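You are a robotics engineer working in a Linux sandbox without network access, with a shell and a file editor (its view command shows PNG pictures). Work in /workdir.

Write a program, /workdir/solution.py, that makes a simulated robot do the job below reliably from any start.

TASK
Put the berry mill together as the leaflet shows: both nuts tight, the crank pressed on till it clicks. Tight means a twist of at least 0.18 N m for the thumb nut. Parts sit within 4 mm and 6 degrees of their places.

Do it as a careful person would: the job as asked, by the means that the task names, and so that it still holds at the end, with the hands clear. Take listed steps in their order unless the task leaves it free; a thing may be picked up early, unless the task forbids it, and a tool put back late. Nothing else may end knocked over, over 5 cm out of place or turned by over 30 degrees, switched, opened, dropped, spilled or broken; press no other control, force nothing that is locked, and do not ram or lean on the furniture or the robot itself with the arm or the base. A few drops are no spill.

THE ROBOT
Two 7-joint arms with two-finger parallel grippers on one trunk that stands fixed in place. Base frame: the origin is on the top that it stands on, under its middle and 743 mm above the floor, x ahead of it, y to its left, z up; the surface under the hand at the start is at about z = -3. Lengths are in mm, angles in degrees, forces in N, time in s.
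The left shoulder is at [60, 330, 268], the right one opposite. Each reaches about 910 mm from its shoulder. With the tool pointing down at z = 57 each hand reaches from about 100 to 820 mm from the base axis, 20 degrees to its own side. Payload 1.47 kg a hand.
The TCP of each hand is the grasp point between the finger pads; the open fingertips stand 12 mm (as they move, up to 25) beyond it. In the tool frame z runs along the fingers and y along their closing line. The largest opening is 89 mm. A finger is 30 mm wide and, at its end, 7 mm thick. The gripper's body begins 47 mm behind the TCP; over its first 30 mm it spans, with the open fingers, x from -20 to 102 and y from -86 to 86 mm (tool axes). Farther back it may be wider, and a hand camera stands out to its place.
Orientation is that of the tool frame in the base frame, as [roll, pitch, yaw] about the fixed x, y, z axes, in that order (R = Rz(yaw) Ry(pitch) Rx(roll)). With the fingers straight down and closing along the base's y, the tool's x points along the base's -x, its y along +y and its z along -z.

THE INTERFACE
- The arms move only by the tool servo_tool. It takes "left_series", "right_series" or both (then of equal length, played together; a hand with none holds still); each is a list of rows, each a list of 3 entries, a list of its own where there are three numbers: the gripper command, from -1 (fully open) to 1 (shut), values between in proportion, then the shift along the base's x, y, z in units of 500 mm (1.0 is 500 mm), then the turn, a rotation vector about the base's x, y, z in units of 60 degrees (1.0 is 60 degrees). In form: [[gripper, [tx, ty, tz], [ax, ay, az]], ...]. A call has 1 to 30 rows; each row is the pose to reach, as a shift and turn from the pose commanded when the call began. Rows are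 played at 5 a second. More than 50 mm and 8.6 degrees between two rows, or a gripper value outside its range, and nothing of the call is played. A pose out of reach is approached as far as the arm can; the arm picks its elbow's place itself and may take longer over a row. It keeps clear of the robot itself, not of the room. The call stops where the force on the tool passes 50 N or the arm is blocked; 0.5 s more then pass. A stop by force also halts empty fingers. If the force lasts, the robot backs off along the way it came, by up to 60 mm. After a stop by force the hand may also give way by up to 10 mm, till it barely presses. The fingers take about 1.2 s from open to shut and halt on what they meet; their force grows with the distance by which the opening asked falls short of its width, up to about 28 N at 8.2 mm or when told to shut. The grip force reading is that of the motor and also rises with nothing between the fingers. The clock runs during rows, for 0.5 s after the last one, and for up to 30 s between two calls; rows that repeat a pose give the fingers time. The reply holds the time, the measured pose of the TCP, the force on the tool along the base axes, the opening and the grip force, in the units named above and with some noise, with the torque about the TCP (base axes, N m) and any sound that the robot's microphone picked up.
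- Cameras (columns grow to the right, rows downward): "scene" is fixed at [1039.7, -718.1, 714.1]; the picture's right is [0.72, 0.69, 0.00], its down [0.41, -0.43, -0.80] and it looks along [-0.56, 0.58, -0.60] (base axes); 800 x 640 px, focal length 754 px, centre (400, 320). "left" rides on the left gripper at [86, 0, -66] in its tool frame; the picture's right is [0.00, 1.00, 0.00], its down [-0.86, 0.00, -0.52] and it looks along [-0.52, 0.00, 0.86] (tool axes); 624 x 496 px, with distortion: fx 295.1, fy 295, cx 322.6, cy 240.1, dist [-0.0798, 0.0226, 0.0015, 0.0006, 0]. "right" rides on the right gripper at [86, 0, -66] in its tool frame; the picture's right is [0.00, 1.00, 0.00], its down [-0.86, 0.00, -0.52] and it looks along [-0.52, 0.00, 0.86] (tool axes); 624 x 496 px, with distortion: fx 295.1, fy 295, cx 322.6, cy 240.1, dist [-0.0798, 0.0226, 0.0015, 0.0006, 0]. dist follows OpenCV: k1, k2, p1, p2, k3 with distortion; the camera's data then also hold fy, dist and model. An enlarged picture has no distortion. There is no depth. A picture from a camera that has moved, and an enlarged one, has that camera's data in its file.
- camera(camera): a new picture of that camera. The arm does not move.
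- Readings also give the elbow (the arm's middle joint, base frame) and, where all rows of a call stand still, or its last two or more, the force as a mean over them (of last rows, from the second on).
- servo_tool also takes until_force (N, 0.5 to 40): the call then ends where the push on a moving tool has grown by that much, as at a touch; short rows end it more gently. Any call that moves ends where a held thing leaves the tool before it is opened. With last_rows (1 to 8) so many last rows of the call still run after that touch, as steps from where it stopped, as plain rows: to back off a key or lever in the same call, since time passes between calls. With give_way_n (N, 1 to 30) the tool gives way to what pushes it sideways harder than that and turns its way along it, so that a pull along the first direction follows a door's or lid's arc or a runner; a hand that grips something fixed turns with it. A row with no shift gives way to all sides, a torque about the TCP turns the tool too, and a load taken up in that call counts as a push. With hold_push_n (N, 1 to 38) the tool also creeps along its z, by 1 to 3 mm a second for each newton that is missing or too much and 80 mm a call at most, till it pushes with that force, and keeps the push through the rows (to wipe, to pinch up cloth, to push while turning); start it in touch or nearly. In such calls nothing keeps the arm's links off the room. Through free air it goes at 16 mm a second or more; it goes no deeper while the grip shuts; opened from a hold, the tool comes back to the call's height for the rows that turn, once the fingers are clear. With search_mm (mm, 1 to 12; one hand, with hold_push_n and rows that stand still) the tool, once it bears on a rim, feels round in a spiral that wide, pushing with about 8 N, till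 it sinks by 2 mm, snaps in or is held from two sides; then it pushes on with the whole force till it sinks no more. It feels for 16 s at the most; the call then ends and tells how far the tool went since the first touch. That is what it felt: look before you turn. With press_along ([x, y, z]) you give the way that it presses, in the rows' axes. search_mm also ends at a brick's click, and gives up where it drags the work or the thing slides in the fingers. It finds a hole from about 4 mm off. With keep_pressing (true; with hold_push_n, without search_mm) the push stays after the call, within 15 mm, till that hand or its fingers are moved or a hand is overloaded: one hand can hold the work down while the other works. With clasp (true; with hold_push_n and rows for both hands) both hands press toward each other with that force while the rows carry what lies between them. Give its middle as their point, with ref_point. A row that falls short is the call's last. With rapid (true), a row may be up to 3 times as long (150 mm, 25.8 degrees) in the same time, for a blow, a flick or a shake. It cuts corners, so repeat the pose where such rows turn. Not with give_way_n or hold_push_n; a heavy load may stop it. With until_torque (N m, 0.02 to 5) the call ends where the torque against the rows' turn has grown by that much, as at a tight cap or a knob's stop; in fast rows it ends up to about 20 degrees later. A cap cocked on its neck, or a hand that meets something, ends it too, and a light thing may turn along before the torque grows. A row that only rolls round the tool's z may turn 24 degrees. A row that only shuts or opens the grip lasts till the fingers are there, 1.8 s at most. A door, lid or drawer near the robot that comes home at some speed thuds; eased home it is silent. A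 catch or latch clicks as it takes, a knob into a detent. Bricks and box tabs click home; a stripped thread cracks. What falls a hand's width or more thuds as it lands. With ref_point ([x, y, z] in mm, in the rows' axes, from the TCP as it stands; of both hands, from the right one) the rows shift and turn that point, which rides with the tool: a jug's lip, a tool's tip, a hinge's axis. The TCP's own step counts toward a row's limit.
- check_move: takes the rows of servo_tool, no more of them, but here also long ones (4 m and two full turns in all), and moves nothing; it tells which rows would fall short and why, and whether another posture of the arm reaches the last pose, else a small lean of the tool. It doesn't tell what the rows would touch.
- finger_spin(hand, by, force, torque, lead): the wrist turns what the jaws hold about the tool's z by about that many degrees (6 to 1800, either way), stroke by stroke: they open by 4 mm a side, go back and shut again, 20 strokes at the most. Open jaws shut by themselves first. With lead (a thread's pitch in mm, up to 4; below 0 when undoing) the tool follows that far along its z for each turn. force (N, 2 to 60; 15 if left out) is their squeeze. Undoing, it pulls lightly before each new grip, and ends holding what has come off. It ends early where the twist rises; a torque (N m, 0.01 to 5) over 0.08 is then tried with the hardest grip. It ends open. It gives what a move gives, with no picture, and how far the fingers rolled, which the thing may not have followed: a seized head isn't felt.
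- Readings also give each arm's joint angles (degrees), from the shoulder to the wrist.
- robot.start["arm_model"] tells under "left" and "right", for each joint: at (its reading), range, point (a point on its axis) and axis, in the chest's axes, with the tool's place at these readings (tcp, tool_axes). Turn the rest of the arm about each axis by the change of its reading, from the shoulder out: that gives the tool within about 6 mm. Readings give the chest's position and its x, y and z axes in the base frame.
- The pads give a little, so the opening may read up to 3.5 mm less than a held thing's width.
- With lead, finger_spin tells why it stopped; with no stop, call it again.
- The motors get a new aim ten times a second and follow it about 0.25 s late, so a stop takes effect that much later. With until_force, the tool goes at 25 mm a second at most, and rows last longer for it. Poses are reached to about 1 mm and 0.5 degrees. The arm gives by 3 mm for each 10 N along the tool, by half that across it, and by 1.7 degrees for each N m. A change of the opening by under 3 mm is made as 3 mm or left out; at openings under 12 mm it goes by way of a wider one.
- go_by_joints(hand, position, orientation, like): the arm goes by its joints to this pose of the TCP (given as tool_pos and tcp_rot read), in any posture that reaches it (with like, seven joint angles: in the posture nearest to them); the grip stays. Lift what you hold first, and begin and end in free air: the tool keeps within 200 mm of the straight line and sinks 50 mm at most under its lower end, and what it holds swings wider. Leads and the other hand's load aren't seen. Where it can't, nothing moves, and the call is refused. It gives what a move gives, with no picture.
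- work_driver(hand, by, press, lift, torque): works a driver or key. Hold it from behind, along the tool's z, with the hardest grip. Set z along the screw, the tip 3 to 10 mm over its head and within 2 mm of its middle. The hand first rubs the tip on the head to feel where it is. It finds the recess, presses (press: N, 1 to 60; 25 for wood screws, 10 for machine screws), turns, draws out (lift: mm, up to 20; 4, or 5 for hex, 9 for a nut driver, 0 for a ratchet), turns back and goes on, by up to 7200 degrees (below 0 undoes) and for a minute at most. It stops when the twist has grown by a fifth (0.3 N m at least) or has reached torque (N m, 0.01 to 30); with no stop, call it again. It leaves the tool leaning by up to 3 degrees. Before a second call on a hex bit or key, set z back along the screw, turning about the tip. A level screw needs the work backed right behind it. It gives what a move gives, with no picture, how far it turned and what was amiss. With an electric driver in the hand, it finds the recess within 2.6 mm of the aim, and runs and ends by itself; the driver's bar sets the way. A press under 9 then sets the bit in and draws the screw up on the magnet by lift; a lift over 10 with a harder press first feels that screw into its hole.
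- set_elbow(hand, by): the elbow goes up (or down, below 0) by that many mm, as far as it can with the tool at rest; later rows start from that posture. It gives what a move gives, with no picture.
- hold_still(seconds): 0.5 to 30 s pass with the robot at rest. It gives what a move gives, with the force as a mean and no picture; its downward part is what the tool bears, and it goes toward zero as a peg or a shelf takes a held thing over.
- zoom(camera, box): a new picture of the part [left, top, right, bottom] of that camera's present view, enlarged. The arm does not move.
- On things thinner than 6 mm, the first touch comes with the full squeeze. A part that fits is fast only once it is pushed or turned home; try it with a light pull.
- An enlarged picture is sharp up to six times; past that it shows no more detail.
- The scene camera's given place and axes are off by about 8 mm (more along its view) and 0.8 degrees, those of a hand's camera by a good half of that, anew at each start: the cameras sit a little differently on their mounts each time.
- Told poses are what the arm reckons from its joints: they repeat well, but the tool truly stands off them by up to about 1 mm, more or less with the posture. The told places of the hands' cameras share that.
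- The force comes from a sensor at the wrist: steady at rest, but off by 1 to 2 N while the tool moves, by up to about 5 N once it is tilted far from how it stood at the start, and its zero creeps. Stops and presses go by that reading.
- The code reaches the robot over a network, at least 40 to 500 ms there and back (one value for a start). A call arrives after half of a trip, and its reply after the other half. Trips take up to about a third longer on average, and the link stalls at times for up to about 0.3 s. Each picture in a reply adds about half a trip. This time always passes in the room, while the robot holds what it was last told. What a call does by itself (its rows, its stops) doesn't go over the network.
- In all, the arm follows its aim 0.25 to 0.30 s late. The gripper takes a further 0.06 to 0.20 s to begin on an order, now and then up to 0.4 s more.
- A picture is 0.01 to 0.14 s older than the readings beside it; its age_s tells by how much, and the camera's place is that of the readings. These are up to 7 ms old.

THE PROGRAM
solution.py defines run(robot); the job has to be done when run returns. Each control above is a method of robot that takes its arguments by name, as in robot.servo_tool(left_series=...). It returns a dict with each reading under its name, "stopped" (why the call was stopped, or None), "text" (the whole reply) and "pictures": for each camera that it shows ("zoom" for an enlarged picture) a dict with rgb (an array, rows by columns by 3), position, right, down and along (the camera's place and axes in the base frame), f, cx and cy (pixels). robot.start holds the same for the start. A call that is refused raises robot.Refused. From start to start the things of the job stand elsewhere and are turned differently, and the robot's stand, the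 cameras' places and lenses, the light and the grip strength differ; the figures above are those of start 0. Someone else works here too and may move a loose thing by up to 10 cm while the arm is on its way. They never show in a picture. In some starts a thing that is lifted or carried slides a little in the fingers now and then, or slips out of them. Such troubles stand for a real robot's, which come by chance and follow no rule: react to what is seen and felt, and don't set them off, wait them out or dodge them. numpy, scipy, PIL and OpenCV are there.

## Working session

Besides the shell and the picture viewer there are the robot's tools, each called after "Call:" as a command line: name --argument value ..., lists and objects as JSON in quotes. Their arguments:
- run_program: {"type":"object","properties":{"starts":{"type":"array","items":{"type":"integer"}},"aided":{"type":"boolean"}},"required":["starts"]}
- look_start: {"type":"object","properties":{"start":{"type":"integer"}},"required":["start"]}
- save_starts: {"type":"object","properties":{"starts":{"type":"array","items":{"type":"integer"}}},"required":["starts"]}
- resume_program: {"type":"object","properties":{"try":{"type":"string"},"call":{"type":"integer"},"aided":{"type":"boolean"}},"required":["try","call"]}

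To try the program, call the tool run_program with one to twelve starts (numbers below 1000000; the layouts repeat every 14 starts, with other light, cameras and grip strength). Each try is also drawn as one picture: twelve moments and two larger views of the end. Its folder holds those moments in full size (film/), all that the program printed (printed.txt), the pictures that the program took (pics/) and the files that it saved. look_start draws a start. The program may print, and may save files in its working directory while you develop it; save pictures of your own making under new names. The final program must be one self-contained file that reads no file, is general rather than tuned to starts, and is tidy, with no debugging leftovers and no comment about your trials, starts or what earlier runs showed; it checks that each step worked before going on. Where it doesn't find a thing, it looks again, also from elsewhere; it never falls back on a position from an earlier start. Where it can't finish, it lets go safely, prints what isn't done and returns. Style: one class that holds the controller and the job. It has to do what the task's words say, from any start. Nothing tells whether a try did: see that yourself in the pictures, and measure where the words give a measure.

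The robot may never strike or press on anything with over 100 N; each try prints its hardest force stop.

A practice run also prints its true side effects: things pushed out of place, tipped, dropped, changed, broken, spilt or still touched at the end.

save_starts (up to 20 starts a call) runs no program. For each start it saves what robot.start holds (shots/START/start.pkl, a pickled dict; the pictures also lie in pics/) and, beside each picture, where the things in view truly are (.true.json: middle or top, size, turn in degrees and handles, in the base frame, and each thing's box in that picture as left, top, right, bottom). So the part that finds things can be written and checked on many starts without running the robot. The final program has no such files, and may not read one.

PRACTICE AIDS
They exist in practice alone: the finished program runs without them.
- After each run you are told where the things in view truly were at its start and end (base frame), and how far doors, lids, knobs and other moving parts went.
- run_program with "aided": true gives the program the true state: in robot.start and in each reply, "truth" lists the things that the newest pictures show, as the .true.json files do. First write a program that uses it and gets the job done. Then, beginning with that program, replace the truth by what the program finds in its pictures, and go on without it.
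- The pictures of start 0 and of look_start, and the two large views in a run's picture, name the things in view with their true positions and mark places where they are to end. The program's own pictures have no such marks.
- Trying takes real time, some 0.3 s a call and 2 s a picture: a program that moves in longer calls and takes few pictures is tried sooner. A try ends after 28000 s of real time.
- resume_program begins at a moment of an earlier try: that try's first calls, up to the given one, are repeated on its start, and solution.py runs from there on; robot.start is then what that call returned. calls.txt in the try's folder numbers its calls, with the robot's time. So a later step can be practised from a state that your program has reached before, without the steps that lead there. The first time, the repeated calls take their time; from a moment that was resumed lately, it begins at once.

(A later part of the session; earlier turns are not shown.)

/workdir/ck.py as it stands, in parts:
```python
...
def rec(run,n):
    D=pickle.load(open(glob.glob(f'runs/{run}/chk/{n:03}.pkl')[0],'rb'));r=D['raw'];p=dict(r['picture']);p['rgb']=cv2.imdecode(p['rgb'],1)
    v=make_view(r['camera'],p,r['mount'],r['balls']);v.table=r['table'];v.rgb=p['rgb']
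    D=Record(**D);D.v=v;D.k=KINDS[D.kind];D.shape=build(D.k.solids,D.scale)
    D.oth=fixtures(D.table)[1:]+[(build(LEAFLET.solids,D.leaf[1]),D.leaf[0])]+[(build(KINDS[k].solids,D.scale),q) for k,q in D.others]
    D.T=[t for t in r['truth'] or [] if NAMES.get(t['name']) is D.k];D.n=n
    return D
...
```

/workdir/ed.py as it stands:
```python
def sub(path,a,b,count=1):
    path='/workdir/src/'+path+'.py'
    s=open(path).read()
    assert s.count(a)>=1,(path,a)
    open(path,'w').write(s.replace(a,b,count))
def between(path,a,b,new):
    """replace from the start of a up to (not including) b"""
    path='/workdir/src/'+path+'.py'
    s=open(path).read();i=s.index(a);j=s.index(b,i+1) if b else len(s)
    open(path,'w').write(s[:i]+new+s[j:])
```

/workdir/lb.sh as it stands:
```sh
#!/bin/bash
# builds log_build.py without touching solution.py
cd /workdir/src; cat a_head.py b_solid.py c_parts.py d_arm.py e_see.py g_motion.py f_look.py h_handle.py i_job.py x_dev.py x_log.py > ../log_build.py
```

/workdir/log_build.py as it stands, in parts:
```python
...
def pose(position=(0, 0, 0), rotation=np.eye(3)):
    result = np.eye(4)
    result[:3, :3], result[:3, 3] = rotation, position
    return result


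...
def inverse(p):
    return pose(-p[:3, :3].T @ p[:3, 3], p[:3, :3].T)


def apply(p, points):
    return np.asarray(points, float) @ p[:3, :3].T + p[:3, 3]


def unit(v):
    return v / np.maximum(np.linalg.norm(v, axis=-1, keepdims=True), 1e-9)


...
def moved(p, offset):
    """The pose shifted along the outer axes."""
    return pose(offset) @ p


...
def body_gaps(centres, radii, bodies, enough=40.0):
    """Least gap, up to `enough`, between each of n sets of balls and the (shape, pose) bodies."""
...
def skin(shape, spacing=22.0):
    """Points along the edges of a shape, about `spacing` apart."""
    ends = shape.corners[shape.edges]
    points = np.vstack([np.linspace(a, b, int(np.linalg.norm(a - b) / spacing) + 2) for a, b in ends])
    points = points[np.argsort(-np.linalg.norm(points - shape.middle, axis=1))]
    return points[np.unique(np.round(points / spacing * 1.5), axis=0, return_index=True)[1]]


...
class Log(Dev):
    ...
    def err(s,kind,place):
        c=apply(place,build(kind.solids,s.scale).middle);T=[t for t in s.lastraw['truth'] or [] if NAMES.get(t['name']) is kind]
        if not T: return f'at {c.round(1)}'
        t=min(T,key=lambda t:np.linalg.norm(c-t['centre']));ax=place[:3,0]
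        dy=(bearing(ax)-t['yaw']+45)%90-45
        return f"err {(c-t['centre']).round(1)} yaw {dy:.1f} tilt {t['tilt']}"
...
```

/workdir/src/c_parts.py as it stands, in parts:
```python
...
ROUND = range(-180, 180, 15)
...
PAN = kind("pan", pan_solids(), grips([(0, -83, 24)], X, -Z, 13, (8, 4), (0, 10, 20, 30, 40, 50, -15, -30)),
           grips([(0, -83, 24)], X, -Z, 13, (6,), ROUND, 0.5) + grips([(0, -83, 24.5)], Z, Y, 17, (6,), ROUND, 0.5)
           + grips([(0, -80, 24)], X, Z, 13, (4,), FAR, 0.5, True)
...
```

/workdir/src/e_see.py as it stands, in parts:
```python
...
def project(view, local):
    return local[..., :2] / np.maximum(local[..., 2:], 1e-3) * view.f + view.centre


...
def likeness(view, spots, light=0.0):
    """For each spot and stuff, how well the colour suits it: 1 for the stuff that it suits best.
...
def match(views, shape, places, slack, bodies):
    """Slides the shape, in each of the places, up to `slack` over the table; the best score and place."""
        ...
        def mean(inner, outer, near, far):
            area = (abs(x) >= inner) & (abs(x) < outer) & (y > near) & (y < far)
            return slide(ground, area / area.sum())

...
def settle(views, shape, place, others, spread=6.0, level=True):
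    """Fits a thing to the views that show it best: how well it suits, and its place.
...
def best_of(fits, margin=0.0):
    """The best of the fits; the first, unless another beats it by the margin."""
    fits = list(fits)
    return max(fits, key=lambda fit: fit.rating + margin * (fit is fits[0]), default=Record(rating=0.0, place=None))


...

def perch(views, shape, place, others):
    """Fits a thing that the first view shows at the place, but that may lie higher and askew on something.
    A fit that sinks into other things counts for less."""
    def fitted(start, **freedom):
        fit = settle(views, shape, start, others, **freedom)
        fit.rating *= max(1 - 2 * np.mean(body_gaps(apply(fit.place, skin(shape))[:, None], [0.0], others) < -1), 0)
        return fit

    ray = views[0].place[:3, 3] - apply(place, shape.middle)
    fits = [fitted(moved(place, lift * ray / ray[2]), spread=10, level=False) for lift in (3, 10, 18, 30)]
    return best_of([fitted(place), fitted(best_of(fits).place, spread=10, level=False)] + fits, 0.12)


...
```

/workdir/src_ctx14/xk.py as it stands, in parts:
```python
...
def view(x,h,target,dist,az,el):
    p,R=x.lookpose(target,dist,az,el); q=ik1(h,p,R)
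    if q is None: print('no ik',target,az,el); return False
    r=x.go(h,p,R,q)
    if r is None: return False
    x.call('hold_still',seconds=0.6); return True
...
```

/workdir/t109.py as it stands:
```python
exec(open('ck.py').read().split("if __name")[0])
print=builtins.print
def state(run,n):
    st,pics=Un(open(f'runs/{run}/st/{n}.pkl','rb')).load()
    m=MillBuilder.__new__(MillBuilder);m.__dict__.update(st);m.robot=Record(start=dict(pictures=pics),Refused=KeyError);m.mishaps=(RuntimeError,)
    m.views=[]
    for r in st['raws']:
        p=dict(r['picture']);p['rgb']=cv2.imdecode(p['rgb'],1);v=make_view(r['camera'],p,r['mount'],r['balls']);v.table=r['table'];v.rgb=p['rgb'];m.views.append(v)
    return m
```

View /workdir/v/a.png

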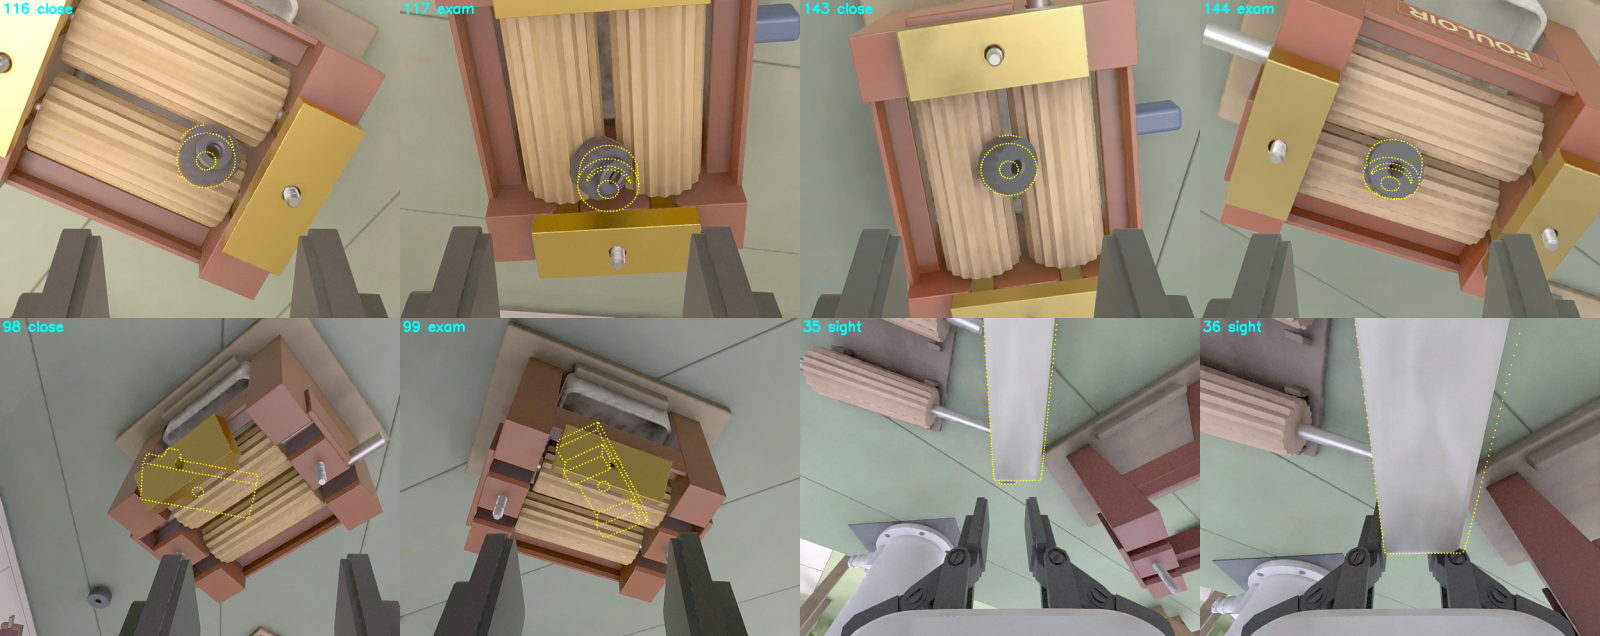

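```bash
cd /workdir && export OMP_NUM_THREADS=1 OPENBLAS_NUM_THREADS=1 && python - <<'E'
from ed import *
sub('c_parts','Z, Y, 17, (6,), ROUND','Z, Y, 20, (6,), ROUND')
sub('e_see','''def perch(views, shape, place, others):
    """Fits a thing that the first view shows at the place, but that may lie higher and askew on something.
    A fit that sinks into other things counts for less."""
    def fitted(start, **freedom):
        fit = settle(views, shape, start, others, **freedom)
        fit.rating *= max(1 - 2 * np.mean(body_gaps(apply(fit.place, skin(shape))[:, None], [0.0], others) < -1), 0)
        return fit

    ray = views[0].place[:3, 3] - apply(place, shape.middle)
    fits = [fitted(moved(place, lift * ray / ray[2]), spread=10, level=False) for lift in (3, 10, 18, 30)]
    return best_of([fitted(place), fitted(best_of(fits).place, spread=10, level=False)] + fits, 0.12)
''','''def lodge(views, shape, place, others, spread=10.0, level=False):
    """Fits a thing that lies among the others; a fit that sinks into them counts for less."""
    fit = settle(views, shape, place, others, spread, level)
    fit.rating *= max(1 - 2 * np.mean(body_gaps(apply(fit.place, skin(shape))[:, None], [0.0], others) < -1), 0)
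    return fit


def perch(views, shape, place, others):
    """Fits a thing that the first view shows at the place, but that may lie higher and askew on something."""
    ray = views[0].place[:3, 3] - apply(place, shape.middle)
    fits = [lodge(views, shape, moved(place, lift * ray / ray[2]), others) for lift in (3, 10, 18, 30)]
    fits.append(lodge(views, shape, best_of(fits).place, others))
    return best_of([lodge(views, shape, place, others, 6.0, level=True)] + fits, 0.12)


def tumble(views, shape, place, others, count=400):
    """Fits a thing that is near the place but may lie any way up: many trial poses are each jiggled
    till they lie within the thing's colour in all the views, and the best are then fitted by the edges."""
    random, points = np.random.default_rng(0), skin(shape, shape.radius / 2) - shape.middle
    points = np.vstack([0.93 * points, 0.5 * points[::3]])
    maps = [likeness(view, np.dstack(np.indices(view.size // 2)) * 2.0)[..., shape.stuff[0]] for view in views]

    def within(trials):
        clouds = points @ Rotation.from_quat(trials[:, 3:]).inv().as_matrix() + trials[:, None, :3]
        spots = [project(view, apply(inverse(view.place), clouds)).T / 2 for view in views]
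        return sum(ndimage.map_coordinates(each, at, order=1).mean(0) for each, at in zip(maps, spots))

    trials = np.c_[np.tile(apply(place, shape.middle), (count, 1)), unit(random.normal(size=(count, 4)))]
    scores = within(trials)
    for size in np.geomspace(0.3, 0.02, 60):
        jiggled = trials + random.normal(0, size, trials.shape) * np.repeat((shape.radius + 10, 0.5), (3, 4))
        new = within(jiggled)
        trials[new > scores], scores = jiggled[new > scores], np.maximum(new, scores)
    starts = [pose(each[:3], Rotation.from_quat(each[3:]).as_matrix()) @ pose(-shape.middle)
              for each in trials[np.argsort(-scores)[:40]]]
    return best_of(lodge(views, shape, start, others, 6.0) for start in starts)
''')
E
./lb.sh; cat > t117.py <<'E'
exec(open('t109.py').read())
import re
part=int(sys.argv[1]);i=0;out=[]
for f in sorted(glob.glob('runs/063*/dev.txt')):
    far=0
    for l in open(f):
        k=re.match(r'examine #(\d+) ([a-z ]+) ([0-9.]+) err \[(.*?)\]',l)
        if not k or k[2]=='frame': continue
        e=np.linalg.norm(np.array(k[4].split(),float))
        if e>60:
            if float(k[3])<.22: continue
            far+=1
            if far>8: continue
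        i+=1
        if i%2!=part: continue
        A=rec(f[5:-8],int(k[1])-1);D=rec(f[5:-8],int(k[1]))
        if A.raw['call']==D.raw['call']: continue
        t=time.time();fit=tumble([A.v,D.v],D.shape,D.after,D.oth);c=apply(fit.place,D.shape.middle);T=min(D.T,key=lambda t:np.linalg.norm(c-t['centre']))
        print(f[14:18],k[1],k[2],k[3],'e%.0f'%e,'-> %.2f e%.1f'%(fit.rating,np.linalg.norm(err(D,fit.place))),'tilt %.0f/%d'%(np.degrees(np.arccos(fit.place[2,2])),T['tilt']),'%.1fs'%(time.time()-t),flush=True)
E
(timeout 500 python t117.py 0 > o1.txt 2>&1 & timeout 500 python t117.py 1 > o2.txt 2>&1; wait); cat o1.txt o2.txt | sort -k1,1 -k2,2n
```

```text
3138 19 pan 0.26 e91 -> 0.42 e265.8 tilt 115/10 2.0s
3138 21 pan 0.88 e3 -> 0.40 e47.7 tilt 160/10 3.3s
3138 63 long roller 0.56 e4 -> 0.38 e14.5 tilt 77/94 2.0s
3138 84 cap 0.79 e2 -> 0.25 e21.4 tilt 64/16 2.8s
3138 115 nut 0.16 e17 -> 0.48 e7.1 tilt 77/141 3.3s
3138 117 nut 0.40 e8 -> 0.48 e2.0 tilt 114/141 3.3s
3138 128 nut 0.25 e440 -> 0.25 e446.9 tilt 38/141 2.4s
3138 140 nut 0.33 e498 -> 0.33 e528.1 tilt 119/141 2.4s
3138 144 nut 0.25 e467 -> 0.00 e480.9 tilt 67/141 1.6s
3138 146 nut 0.31 e459 -> 0.08 e456.9 tilt 67/141 1.7s
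3138 157 nut 0.17 e19 -> 0.63 e1.8 tilt 140/141 3.2s
3138 159 nut 0.40 e10 -> 0.43 e1.4 tilt 101/141 3.3s
3138 165 nut 0.25 e567 -> 0.37 e516.9 tilt 72/141 2.1s
3138 167 nut 0.22 e534 -> 0.48 e569.4 tilt 45/141 1.4s
3140 14 pan 0.73 e1 -> 0.41 e56.6 tilt 60/0 3.1s
3140 24 pan 0.18 e48 -> 0.66 e4.8 tilt 94/90 4.2s
3140 28 pan 0.24 e85 -> 0.45 e78.0 tilt 125/90 3.2s
3140 32 pan 0.74 e2 -> 0.58 e41.4 tilt 77/90 4.0s
3140 38 pan 0.77 e2 -> 0.68 e4.6 tilt 86/90 4.1s
3140 44 pan 0.76 e2 -> 0.62 e27.4 tilt 83/90 3.9s
3140 50 pan 0.76 e2 -> 0.50 e33.9 tilt 78/90 4.0s
3140 56 pan 0.74 e1 -> 0.79 e2.6 tilt 89/90 4.0s
3140 62 pan 0.75 e2 -> 0.49 e12.3 tilt 84/90 3.8s
3140 68 pan 0.67 e1 -> 0.78 e2.7 tilt 88/90 4.0s
3140 74 pan 0.76 e1 -> 0.57 e13.8 tilt 84/90 3.7s
3140 80 pan 0.71 e1 -> 0.68 e4.1 tilt 89/90 3.8s
3140 86 pan 0.76 e2 -> 0.71 e4.5 tilt 86/90 4.1s
3140 92 pan 0.69 e1 -> 0.63 e3.8 tilt 89/90 3.9s
3140 98 pan 0.79 e2 -> 0.67 e6.2 tilt 83/90 4.1s
3144 18 pan 0.77 e2 -> 0.44 e14.5 tilt 111/180 3.6s
3144 61 long roller 0.53 e12 -> 0.41 e34.0 tilt 38/84 1.7s
3144 63 long roller 0.66 e1 -> 0.46 e128.1 tilt 115/84 1.7s
3144 84 cap 0.23 e55 -> 0.15 e1.6 tilt 145/16 2.3s
3144 86 cap 0.78 e1 -> 0.45 e3.5 tilt 25/16 3.0s
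3144 110 cap 0.97 e2 -> 0.97 e1.6 tilt 0/0 2.3s
3144 142 nut 0.20 e16 -> 0.78 e0.6 tilt 43/42 3.2s
3144 144 nut 0.36 e3 -> 0.77 e0.7 tilt 42/42 3.5s
3144 150 nut 0.23 e629 -> 0.73 e614.4 tilt 133/0 2.1s
3144 152 nut 0.22 e656 -> 0.27 e670.6 tilt 63/0 2.5s
3144 159 nut 0.22 e7 -> 0.73 e1.7 tilt 42/42 3.4s
3144 161 nut 0.36 e2 -> 0.72 e0.7 tilt 41/42 3.5s
3144 176 nut 0.29 e584 -> 0.41 e617.4 tilt 118/0 2.3s
3144 183 nut 0.29 e634 -> 0.28 e637.2 tilt 85/0 2.3s
3144 195 nut 0.40 e6 -> 0.79 e1.2 tilt 42/42 3.4s
3144 197 nut 0.39 e3 -> 0.70 e1.1 tilt 42/42 3.3s
3144 201 nut 0.38 e197 -> 0.63 e215.7 tilt 132/0 2.2s
3148 37 pan 0.17 e53 -> 0.40 e43.2 tilt 111/11 5.1s
3148 39 pan 0.75 e2 -> 0.36 e40.7 tilt 95/11 3.7s
3148 71 long roller 0.73 e1 -> 0.35 e80.5 tilt 97/88 1.8s
3148 97 cap 0.42 e46 -> 0.41 e14.4 tilt 87/48 3.2s
3148 99 cap 0.34 e17 -> 0.41 e9.4 tilt 35/48 3.4s
3148 104 cap 0.42 e384 -> 0.38 e355.8 tilt 48/48 1.5s
3148 126 cap 0.41 e52 -> 0.35 e33.9 tilt 108/48 3.0s
3148 128 cap 0.68 e320 -> 0.66 e331.0 tilt 118/48 1.5s
3148 133 hopper 0.82 e2 -> 0.82 e1.6 tilt 0/0 2.3s
3148 138 cap 0.34 e38 -> 0.47 e6.6 tilt 78/48 2.9s
3148 149 cap 0.36 e29 -> 0.41 e10.1 tilt 110/48 3.1s
3148 174 cap 0.35 e35 -> 0.50 e1.6 tilt 44/48 3.1s
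3148 180 cap 0.30 e339 -> 0.60 e345.9 tilt 51/48 1.3s
3148 189 cap 0.28 e687 -> 0.23 e689.2 tilt 77/0 2.0s
3148 196 cap 0.35 e29 -> 0.41 e29.6 tilt 72/48 3.2s
```

```bash
cd /workdir && ls && wc -l src/*.py solution.py final_v5.py && cmp solution.py final_v5.py && echo same; cat fin.sh mk.sh lb.sh
```

```text
carve.py
ck.py
col.pkl
col.py
d1.py
d2.py
d3.py
d4.py
dall.sh
dev_fit.py
drop.py
dry.py
e1.py
ed.py
endchk.py
fin.sh
final_v1.py
final_v2.py
final_v3.py
final_v4.py
final_v5.py
holds.pkl
holds0.pkl
holds1.pkl
k0.py
kin0.py
lb.sh
lg.sh
log_build.py
mk.sh
mkroom.py
mont.py
o1.txt
o2.txt
o3.txt
o4.txt
off.py
ov.py
pics
pr.py
r92.sh
res.sh
rooms.pkl
runs
sh.sh
shots
show.py
solution.py
src
src_ctx10
src_ctx12
src_ctx13
src_ctx14
src_ctx6
src_ctx7
src_ctx8
src_ctx9
src_old
st.py
start0
stud.py
t1.py
t10.py
t100.py
t101.py
t102.py
t103.py
t104.py
t105.py
t106.py
t107.py
t107_0.log
t107_0.pkl
t107_1.log
t107_1.pkl
t108.py
t109.py
t11.py
t110.py
t111.pkl
t111.py
t112.py
t113.py
t114.py
t115.py
t116.py
t117.py
t12.py
t13.py
t14.py
t15.py
t16.py
t17.py
t18.py
t2.py
t20.py
t21.py
t22.py
t23.py
t24.py
t3.py
t30.py
t31.py
t32.py
t33.py
t34.py
t35.py
t4.py
t40.py
t41.out
t41.py
t42.py
t43.py
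t44.py
t45.py
t45_0.pkl
t45_1.pkl
t46.py
t47.py
t48.py
t5.py
t6.py
t60.py
t61.py
t62.py
t63.py
t64.py
t7.py
t70.py
t71.py
t72.py
t73.py
t74.py
t75.py
t8.py
t80.py
t81.py
t82.py
t83.py
t84.py
t85.py
t86.py
t86_0.pkl
t86_1.pkl
t87.py
t88.py
t89.py
t9.py
t90.py
t91.py
t92.py
t93.py
t94.py
t95.py
t96.py
t97.py
t98.py
t99.py
top.py
un.py
v
vl.py
vp.py
    24 src/_x.py
    86 src/a_head.py
   119 src/b_solid.py
   175 src/c_parts.py
   243 src/d_arm.py
    35 src/e1.py
   459 src/e_see.py
   439 src/f_look.py
   302 src/g_motion.py
   302 src/h_handle.py
   313 src/i_job.py
     1 src/x0.py
    43 src/x1.py
    15 src/x10.py
     3 src/x11.py
     8 src/x12.py
    17 src/x2.py
    32 src/x3.py
    21 src/x4.py
    23 src/x5.py
    28 src/x6.py
    14 src/x7.py
    22 src/x8.py
     5 src/x9.py
    13 src/x_chaos.py
    62 src/x_dev.py
    11 src/x_end.py
    19 src/x_exp.py
     5 src/x_few.py
   125 src/x_log.py
     8 src/x_np.py
     6 src/x_sur.py
    16 src/x_top.py
    43 src/xb.py
    47 src/xk.py
     4 src/z_run.py
  2395 solution.py
  2395 final_v5.py
  7878 total
same
#!/bin/bash
cd /workdir/src; cat a_head.py b_solid.py c_parts.py d_arm.py e_see.py g_motion.py f_look.py h_handle.py i_job.py z_run.py > ../solution.py
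#!/bin/bash
# mk.sh EXPERIMENT : builds a dev solution.py
cd /workdir/src; cat a_head.py b_solid.py c_parts.py d_arm.py $(ls e_see.py 2>/dev/null) g_motion.py f_look.py h_handle.py $(ls i_job.py 2>/dev/null) x_dev.py "$@" > ../solution.py
#!/bin/bash
# builds log_build.py without touching solution.py
cd /workdir/src; cat a_head.py b_solid.py c_parts.py d_arm.py e_see.py g_motion.py f_look.py h_handle.py i_job.py x_dev.py x_log.py > ../log_build.py
```

```bash
cd /workdir && diff -r src_ctx14 src | grep -v '^Only' | head -400
```

```text
diff -r src_ctx14/c_parts.py src/c_parts.py
6a7
> MILL_TOP = 105.0  # about where a part comes to lie if it falls on the frame
125c126
<            grips([(0, -83, 24)], X, -Z, 13, (6,), ROUND, 0.5) + grips([(0, -83, 24.5)], Z, Y, 17, (6,), ROUND, 0.5)
---
>            grips([(0, -83, 24)], X, -Z, 13, (6,), ROUND, 0.5) + grips([(0, -83, 24.5)], Z, Y, 20, (6,), ROUND, 0.5)
diff -r src_ctx14/d_arm.py src/d_arm.py
93a94,98
> def wrist_lead(rotations, origins):
>     """How far the wrist stands ahead of the shoulder's axis. Behind it, joint moves may end in another posture."""
>     return ((origins[:, 5] - origins[:, 0]) * rotations[:, 0, :, 0]).sum(1)
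> 
> 
diff -r src_ctx14/e_see.py src/e_see.py
125,126c125,126
< def likely_spots(views, shape, bodies, middle, reach):
<     """Places where the views show a patch of the shape's main stuff amid the table, the best first."""
---
> def likely_spots(views, shape, bodies, middle, reach, grounds=(TABLE,)):
>     """Places where the views show a patch of the shape's main stuff amid the grounds, the best first."""
134,135c134,135
<         table = ndimage.gaussian_filter(colours[..., TABLE], 1.1 * size) / np.maximum(wide, 0.1)
<         total, weight = total + patch * np.minimum(table * 2, 1), weight + near
---
>         ground = ndimage.gaussian_filter(colours[..., grounds].max(-1), 1.1 * size) / np.maximum(wide, 0.1)
>         total, weight = total + patch * np.minimum(ground * 2, 1), weight + near
140a141,145
> def lookalikes(shape, bodies):
>     """Those of the bodies that could be taken for the shape by their colour."""
>     return [body for body in bodies if body[0].stuff[0] in (shape.stuff[0], ROBOT)]
> 
> 
402,408c407,411
< def perch(views, shape, place, others):
<     """Fits a thing that the first view shows at the place, but that may lie higher and askew on something.
<     A fit that sinks into other things counts for less."""
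<     def fitted(start, **freedom):
<         fit = settle(views, shape, start, others, **freedom)
<         fit.rating *= max(1 - 2 * np.mean(body_gaps(apply(fit.place, skin(shape))[:, None], [0.0], others) < -1), 0)
<         return fit
---
> def lodge(views, shape, place, others, spread=10.0, level=False):
>     """Fits a thing that lies among the others; a fit that sinks into them counts for less."""
>     fit = settle(views, shape, place, others, spread, level)
>     fit.rating *= max(1 - 2 * np.mean(body_gaps(apply(fit.place, skin(shape))[:, None], [0.0], others) < -1), 0)
>     return fit
409a413,415
> 
> def perch(views, shape, place, others):
>     """Fits a thing that the first view shows at the place, but that may lie higher and askew on something."""
411,412c417,442
<     fits = [fitted(moved(place, lift * ray / ray[2]), spread=10, level=False) for lift in (3, 10, 18, 30)]
<     return best_of([fitted(place), fitted(best_of(fits).place, spread=10, level=False)] + fits, 0.12)
---
>     fits = [lodge(views, shape, moved(place, lift * ray / ray[2]), others) for lift in (3, 10, 18, 30)]
>     fits.append(lodge(views, shape, best_of(fits).place, others))
>     return best_of([lodge(views, shape, place, others, 6.0, level=True)] + fits, 0.12)
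> 
> 
> def tumble(views, shape, place, others, count=400):
>     """Fits a thing that is near the place but may lie any way up: many trial poses are each jiggled
>     till they lie within the thing's colour in all the views, and the best are then fitted by the edges."""
>     random, points = np.random.default_rng(0), skin(shape, shape.radius / 2) - shape.middle
>     points = np.vstack([0.93 * points, 0.5 * points[::3]])
>     maps = [likeness(view, np.dstack(np.indices(view.size // 2)) * 2.0)[..., shape.stuff[0]] for view in views]
> 
>     def within(trials):
>         clouds = points @ Rotation.from_quat(trials[:, 3:]).inv().as_matrix() + trials[:, None, :3]
>         spots = [project(view, apply(inverse(view.place), clouds)).T / 2 for view in views]
>         return sum(ndimage.map_coordinates(each, at, order=1).mean(0) for each, at in zip(maps, spots))
> 
>     trials = np.c_[np.tile(apply(place, shape.middle), (count, 1)), unit(random.normal(size=(count, 4)))]
>     scores = within(trials)
>     for size in np.geomspace(0.3, 0.02, 60):
>         jiggled = trials + random.normal(0, size, trials.shape) * np.repeat((shape.radius + 10, 0.5), (3, 4))
>         new = within(jiggled)
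>         trials[new > scores], scores = jiggled[new > scores], np.maximum(new, scores)
>     starts = [pose(each[:3], Rotation.from_quat(each[3:]).as_matrix()) @ pose(-shape.middle)
>               for each in trials[np.argsort(-scores)[:40]]]
>     return best_of(lodge(views, shape, start, others, 6.0) for start in starts)
diff -r src_ctx14/f_look.py src/f_look.py
250a251,258
>     def guesses_on_mill(self, kind):
>         """Places on top of the mill where the overviews show the colour of a part of the kind."""
>         shape = build(kind.solids, self.scale)
>         place = resting(shape, kind.faces[0][0], 0, self.frame.place[:3, 3], self.table + MILL_TOP * self.scale)
>         middle, masks = apply(place, shape.middle), lookalikes(shape, self.scenery())
>         spots = likely_spots(self.views, shape, masks, middle, 80, (TABLE, RED, WOOD))
>         return [moved(place, spot - middle) for spot in spots[:2] if np.abs(spot - middle).max() < 70]
> 
255c263
<         masks = [body for body in others if not disturbed or body[0].stuff[0] in (shape.stuff[0], ROBOT)]
---
>         masks = lookalikes(shape, others) if disturbed else others
263c271
<                     if fit.rating > 0.12]
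---
>                     if fit.rating > 0.12 and inside(self.outline, apply(fit.place, shape.middle)) > -20]
284c292,294
<             for guess in guesses[:1] + [last] * (disturbed and hand is None) + guesses[1:]:
---
>             if disturbed and hand is None:
>                 guesses[1:1] = [last, *(self.guesses_on_mill(kind) if kind.seats else ())]
>             for guess in guesses:
diff -r src_ctx14/g_motion.py src/g_motion.py
140a141
>         gaps.append(wrist_lead(*frames) - ARM_MARGIN)
242c243
<             raise RuntimeError(f"the {hand} arm was stopped on its way")
---
>             raise RuntimeError(f"the {hand} arm was stopped on its way ({stopped})")
```

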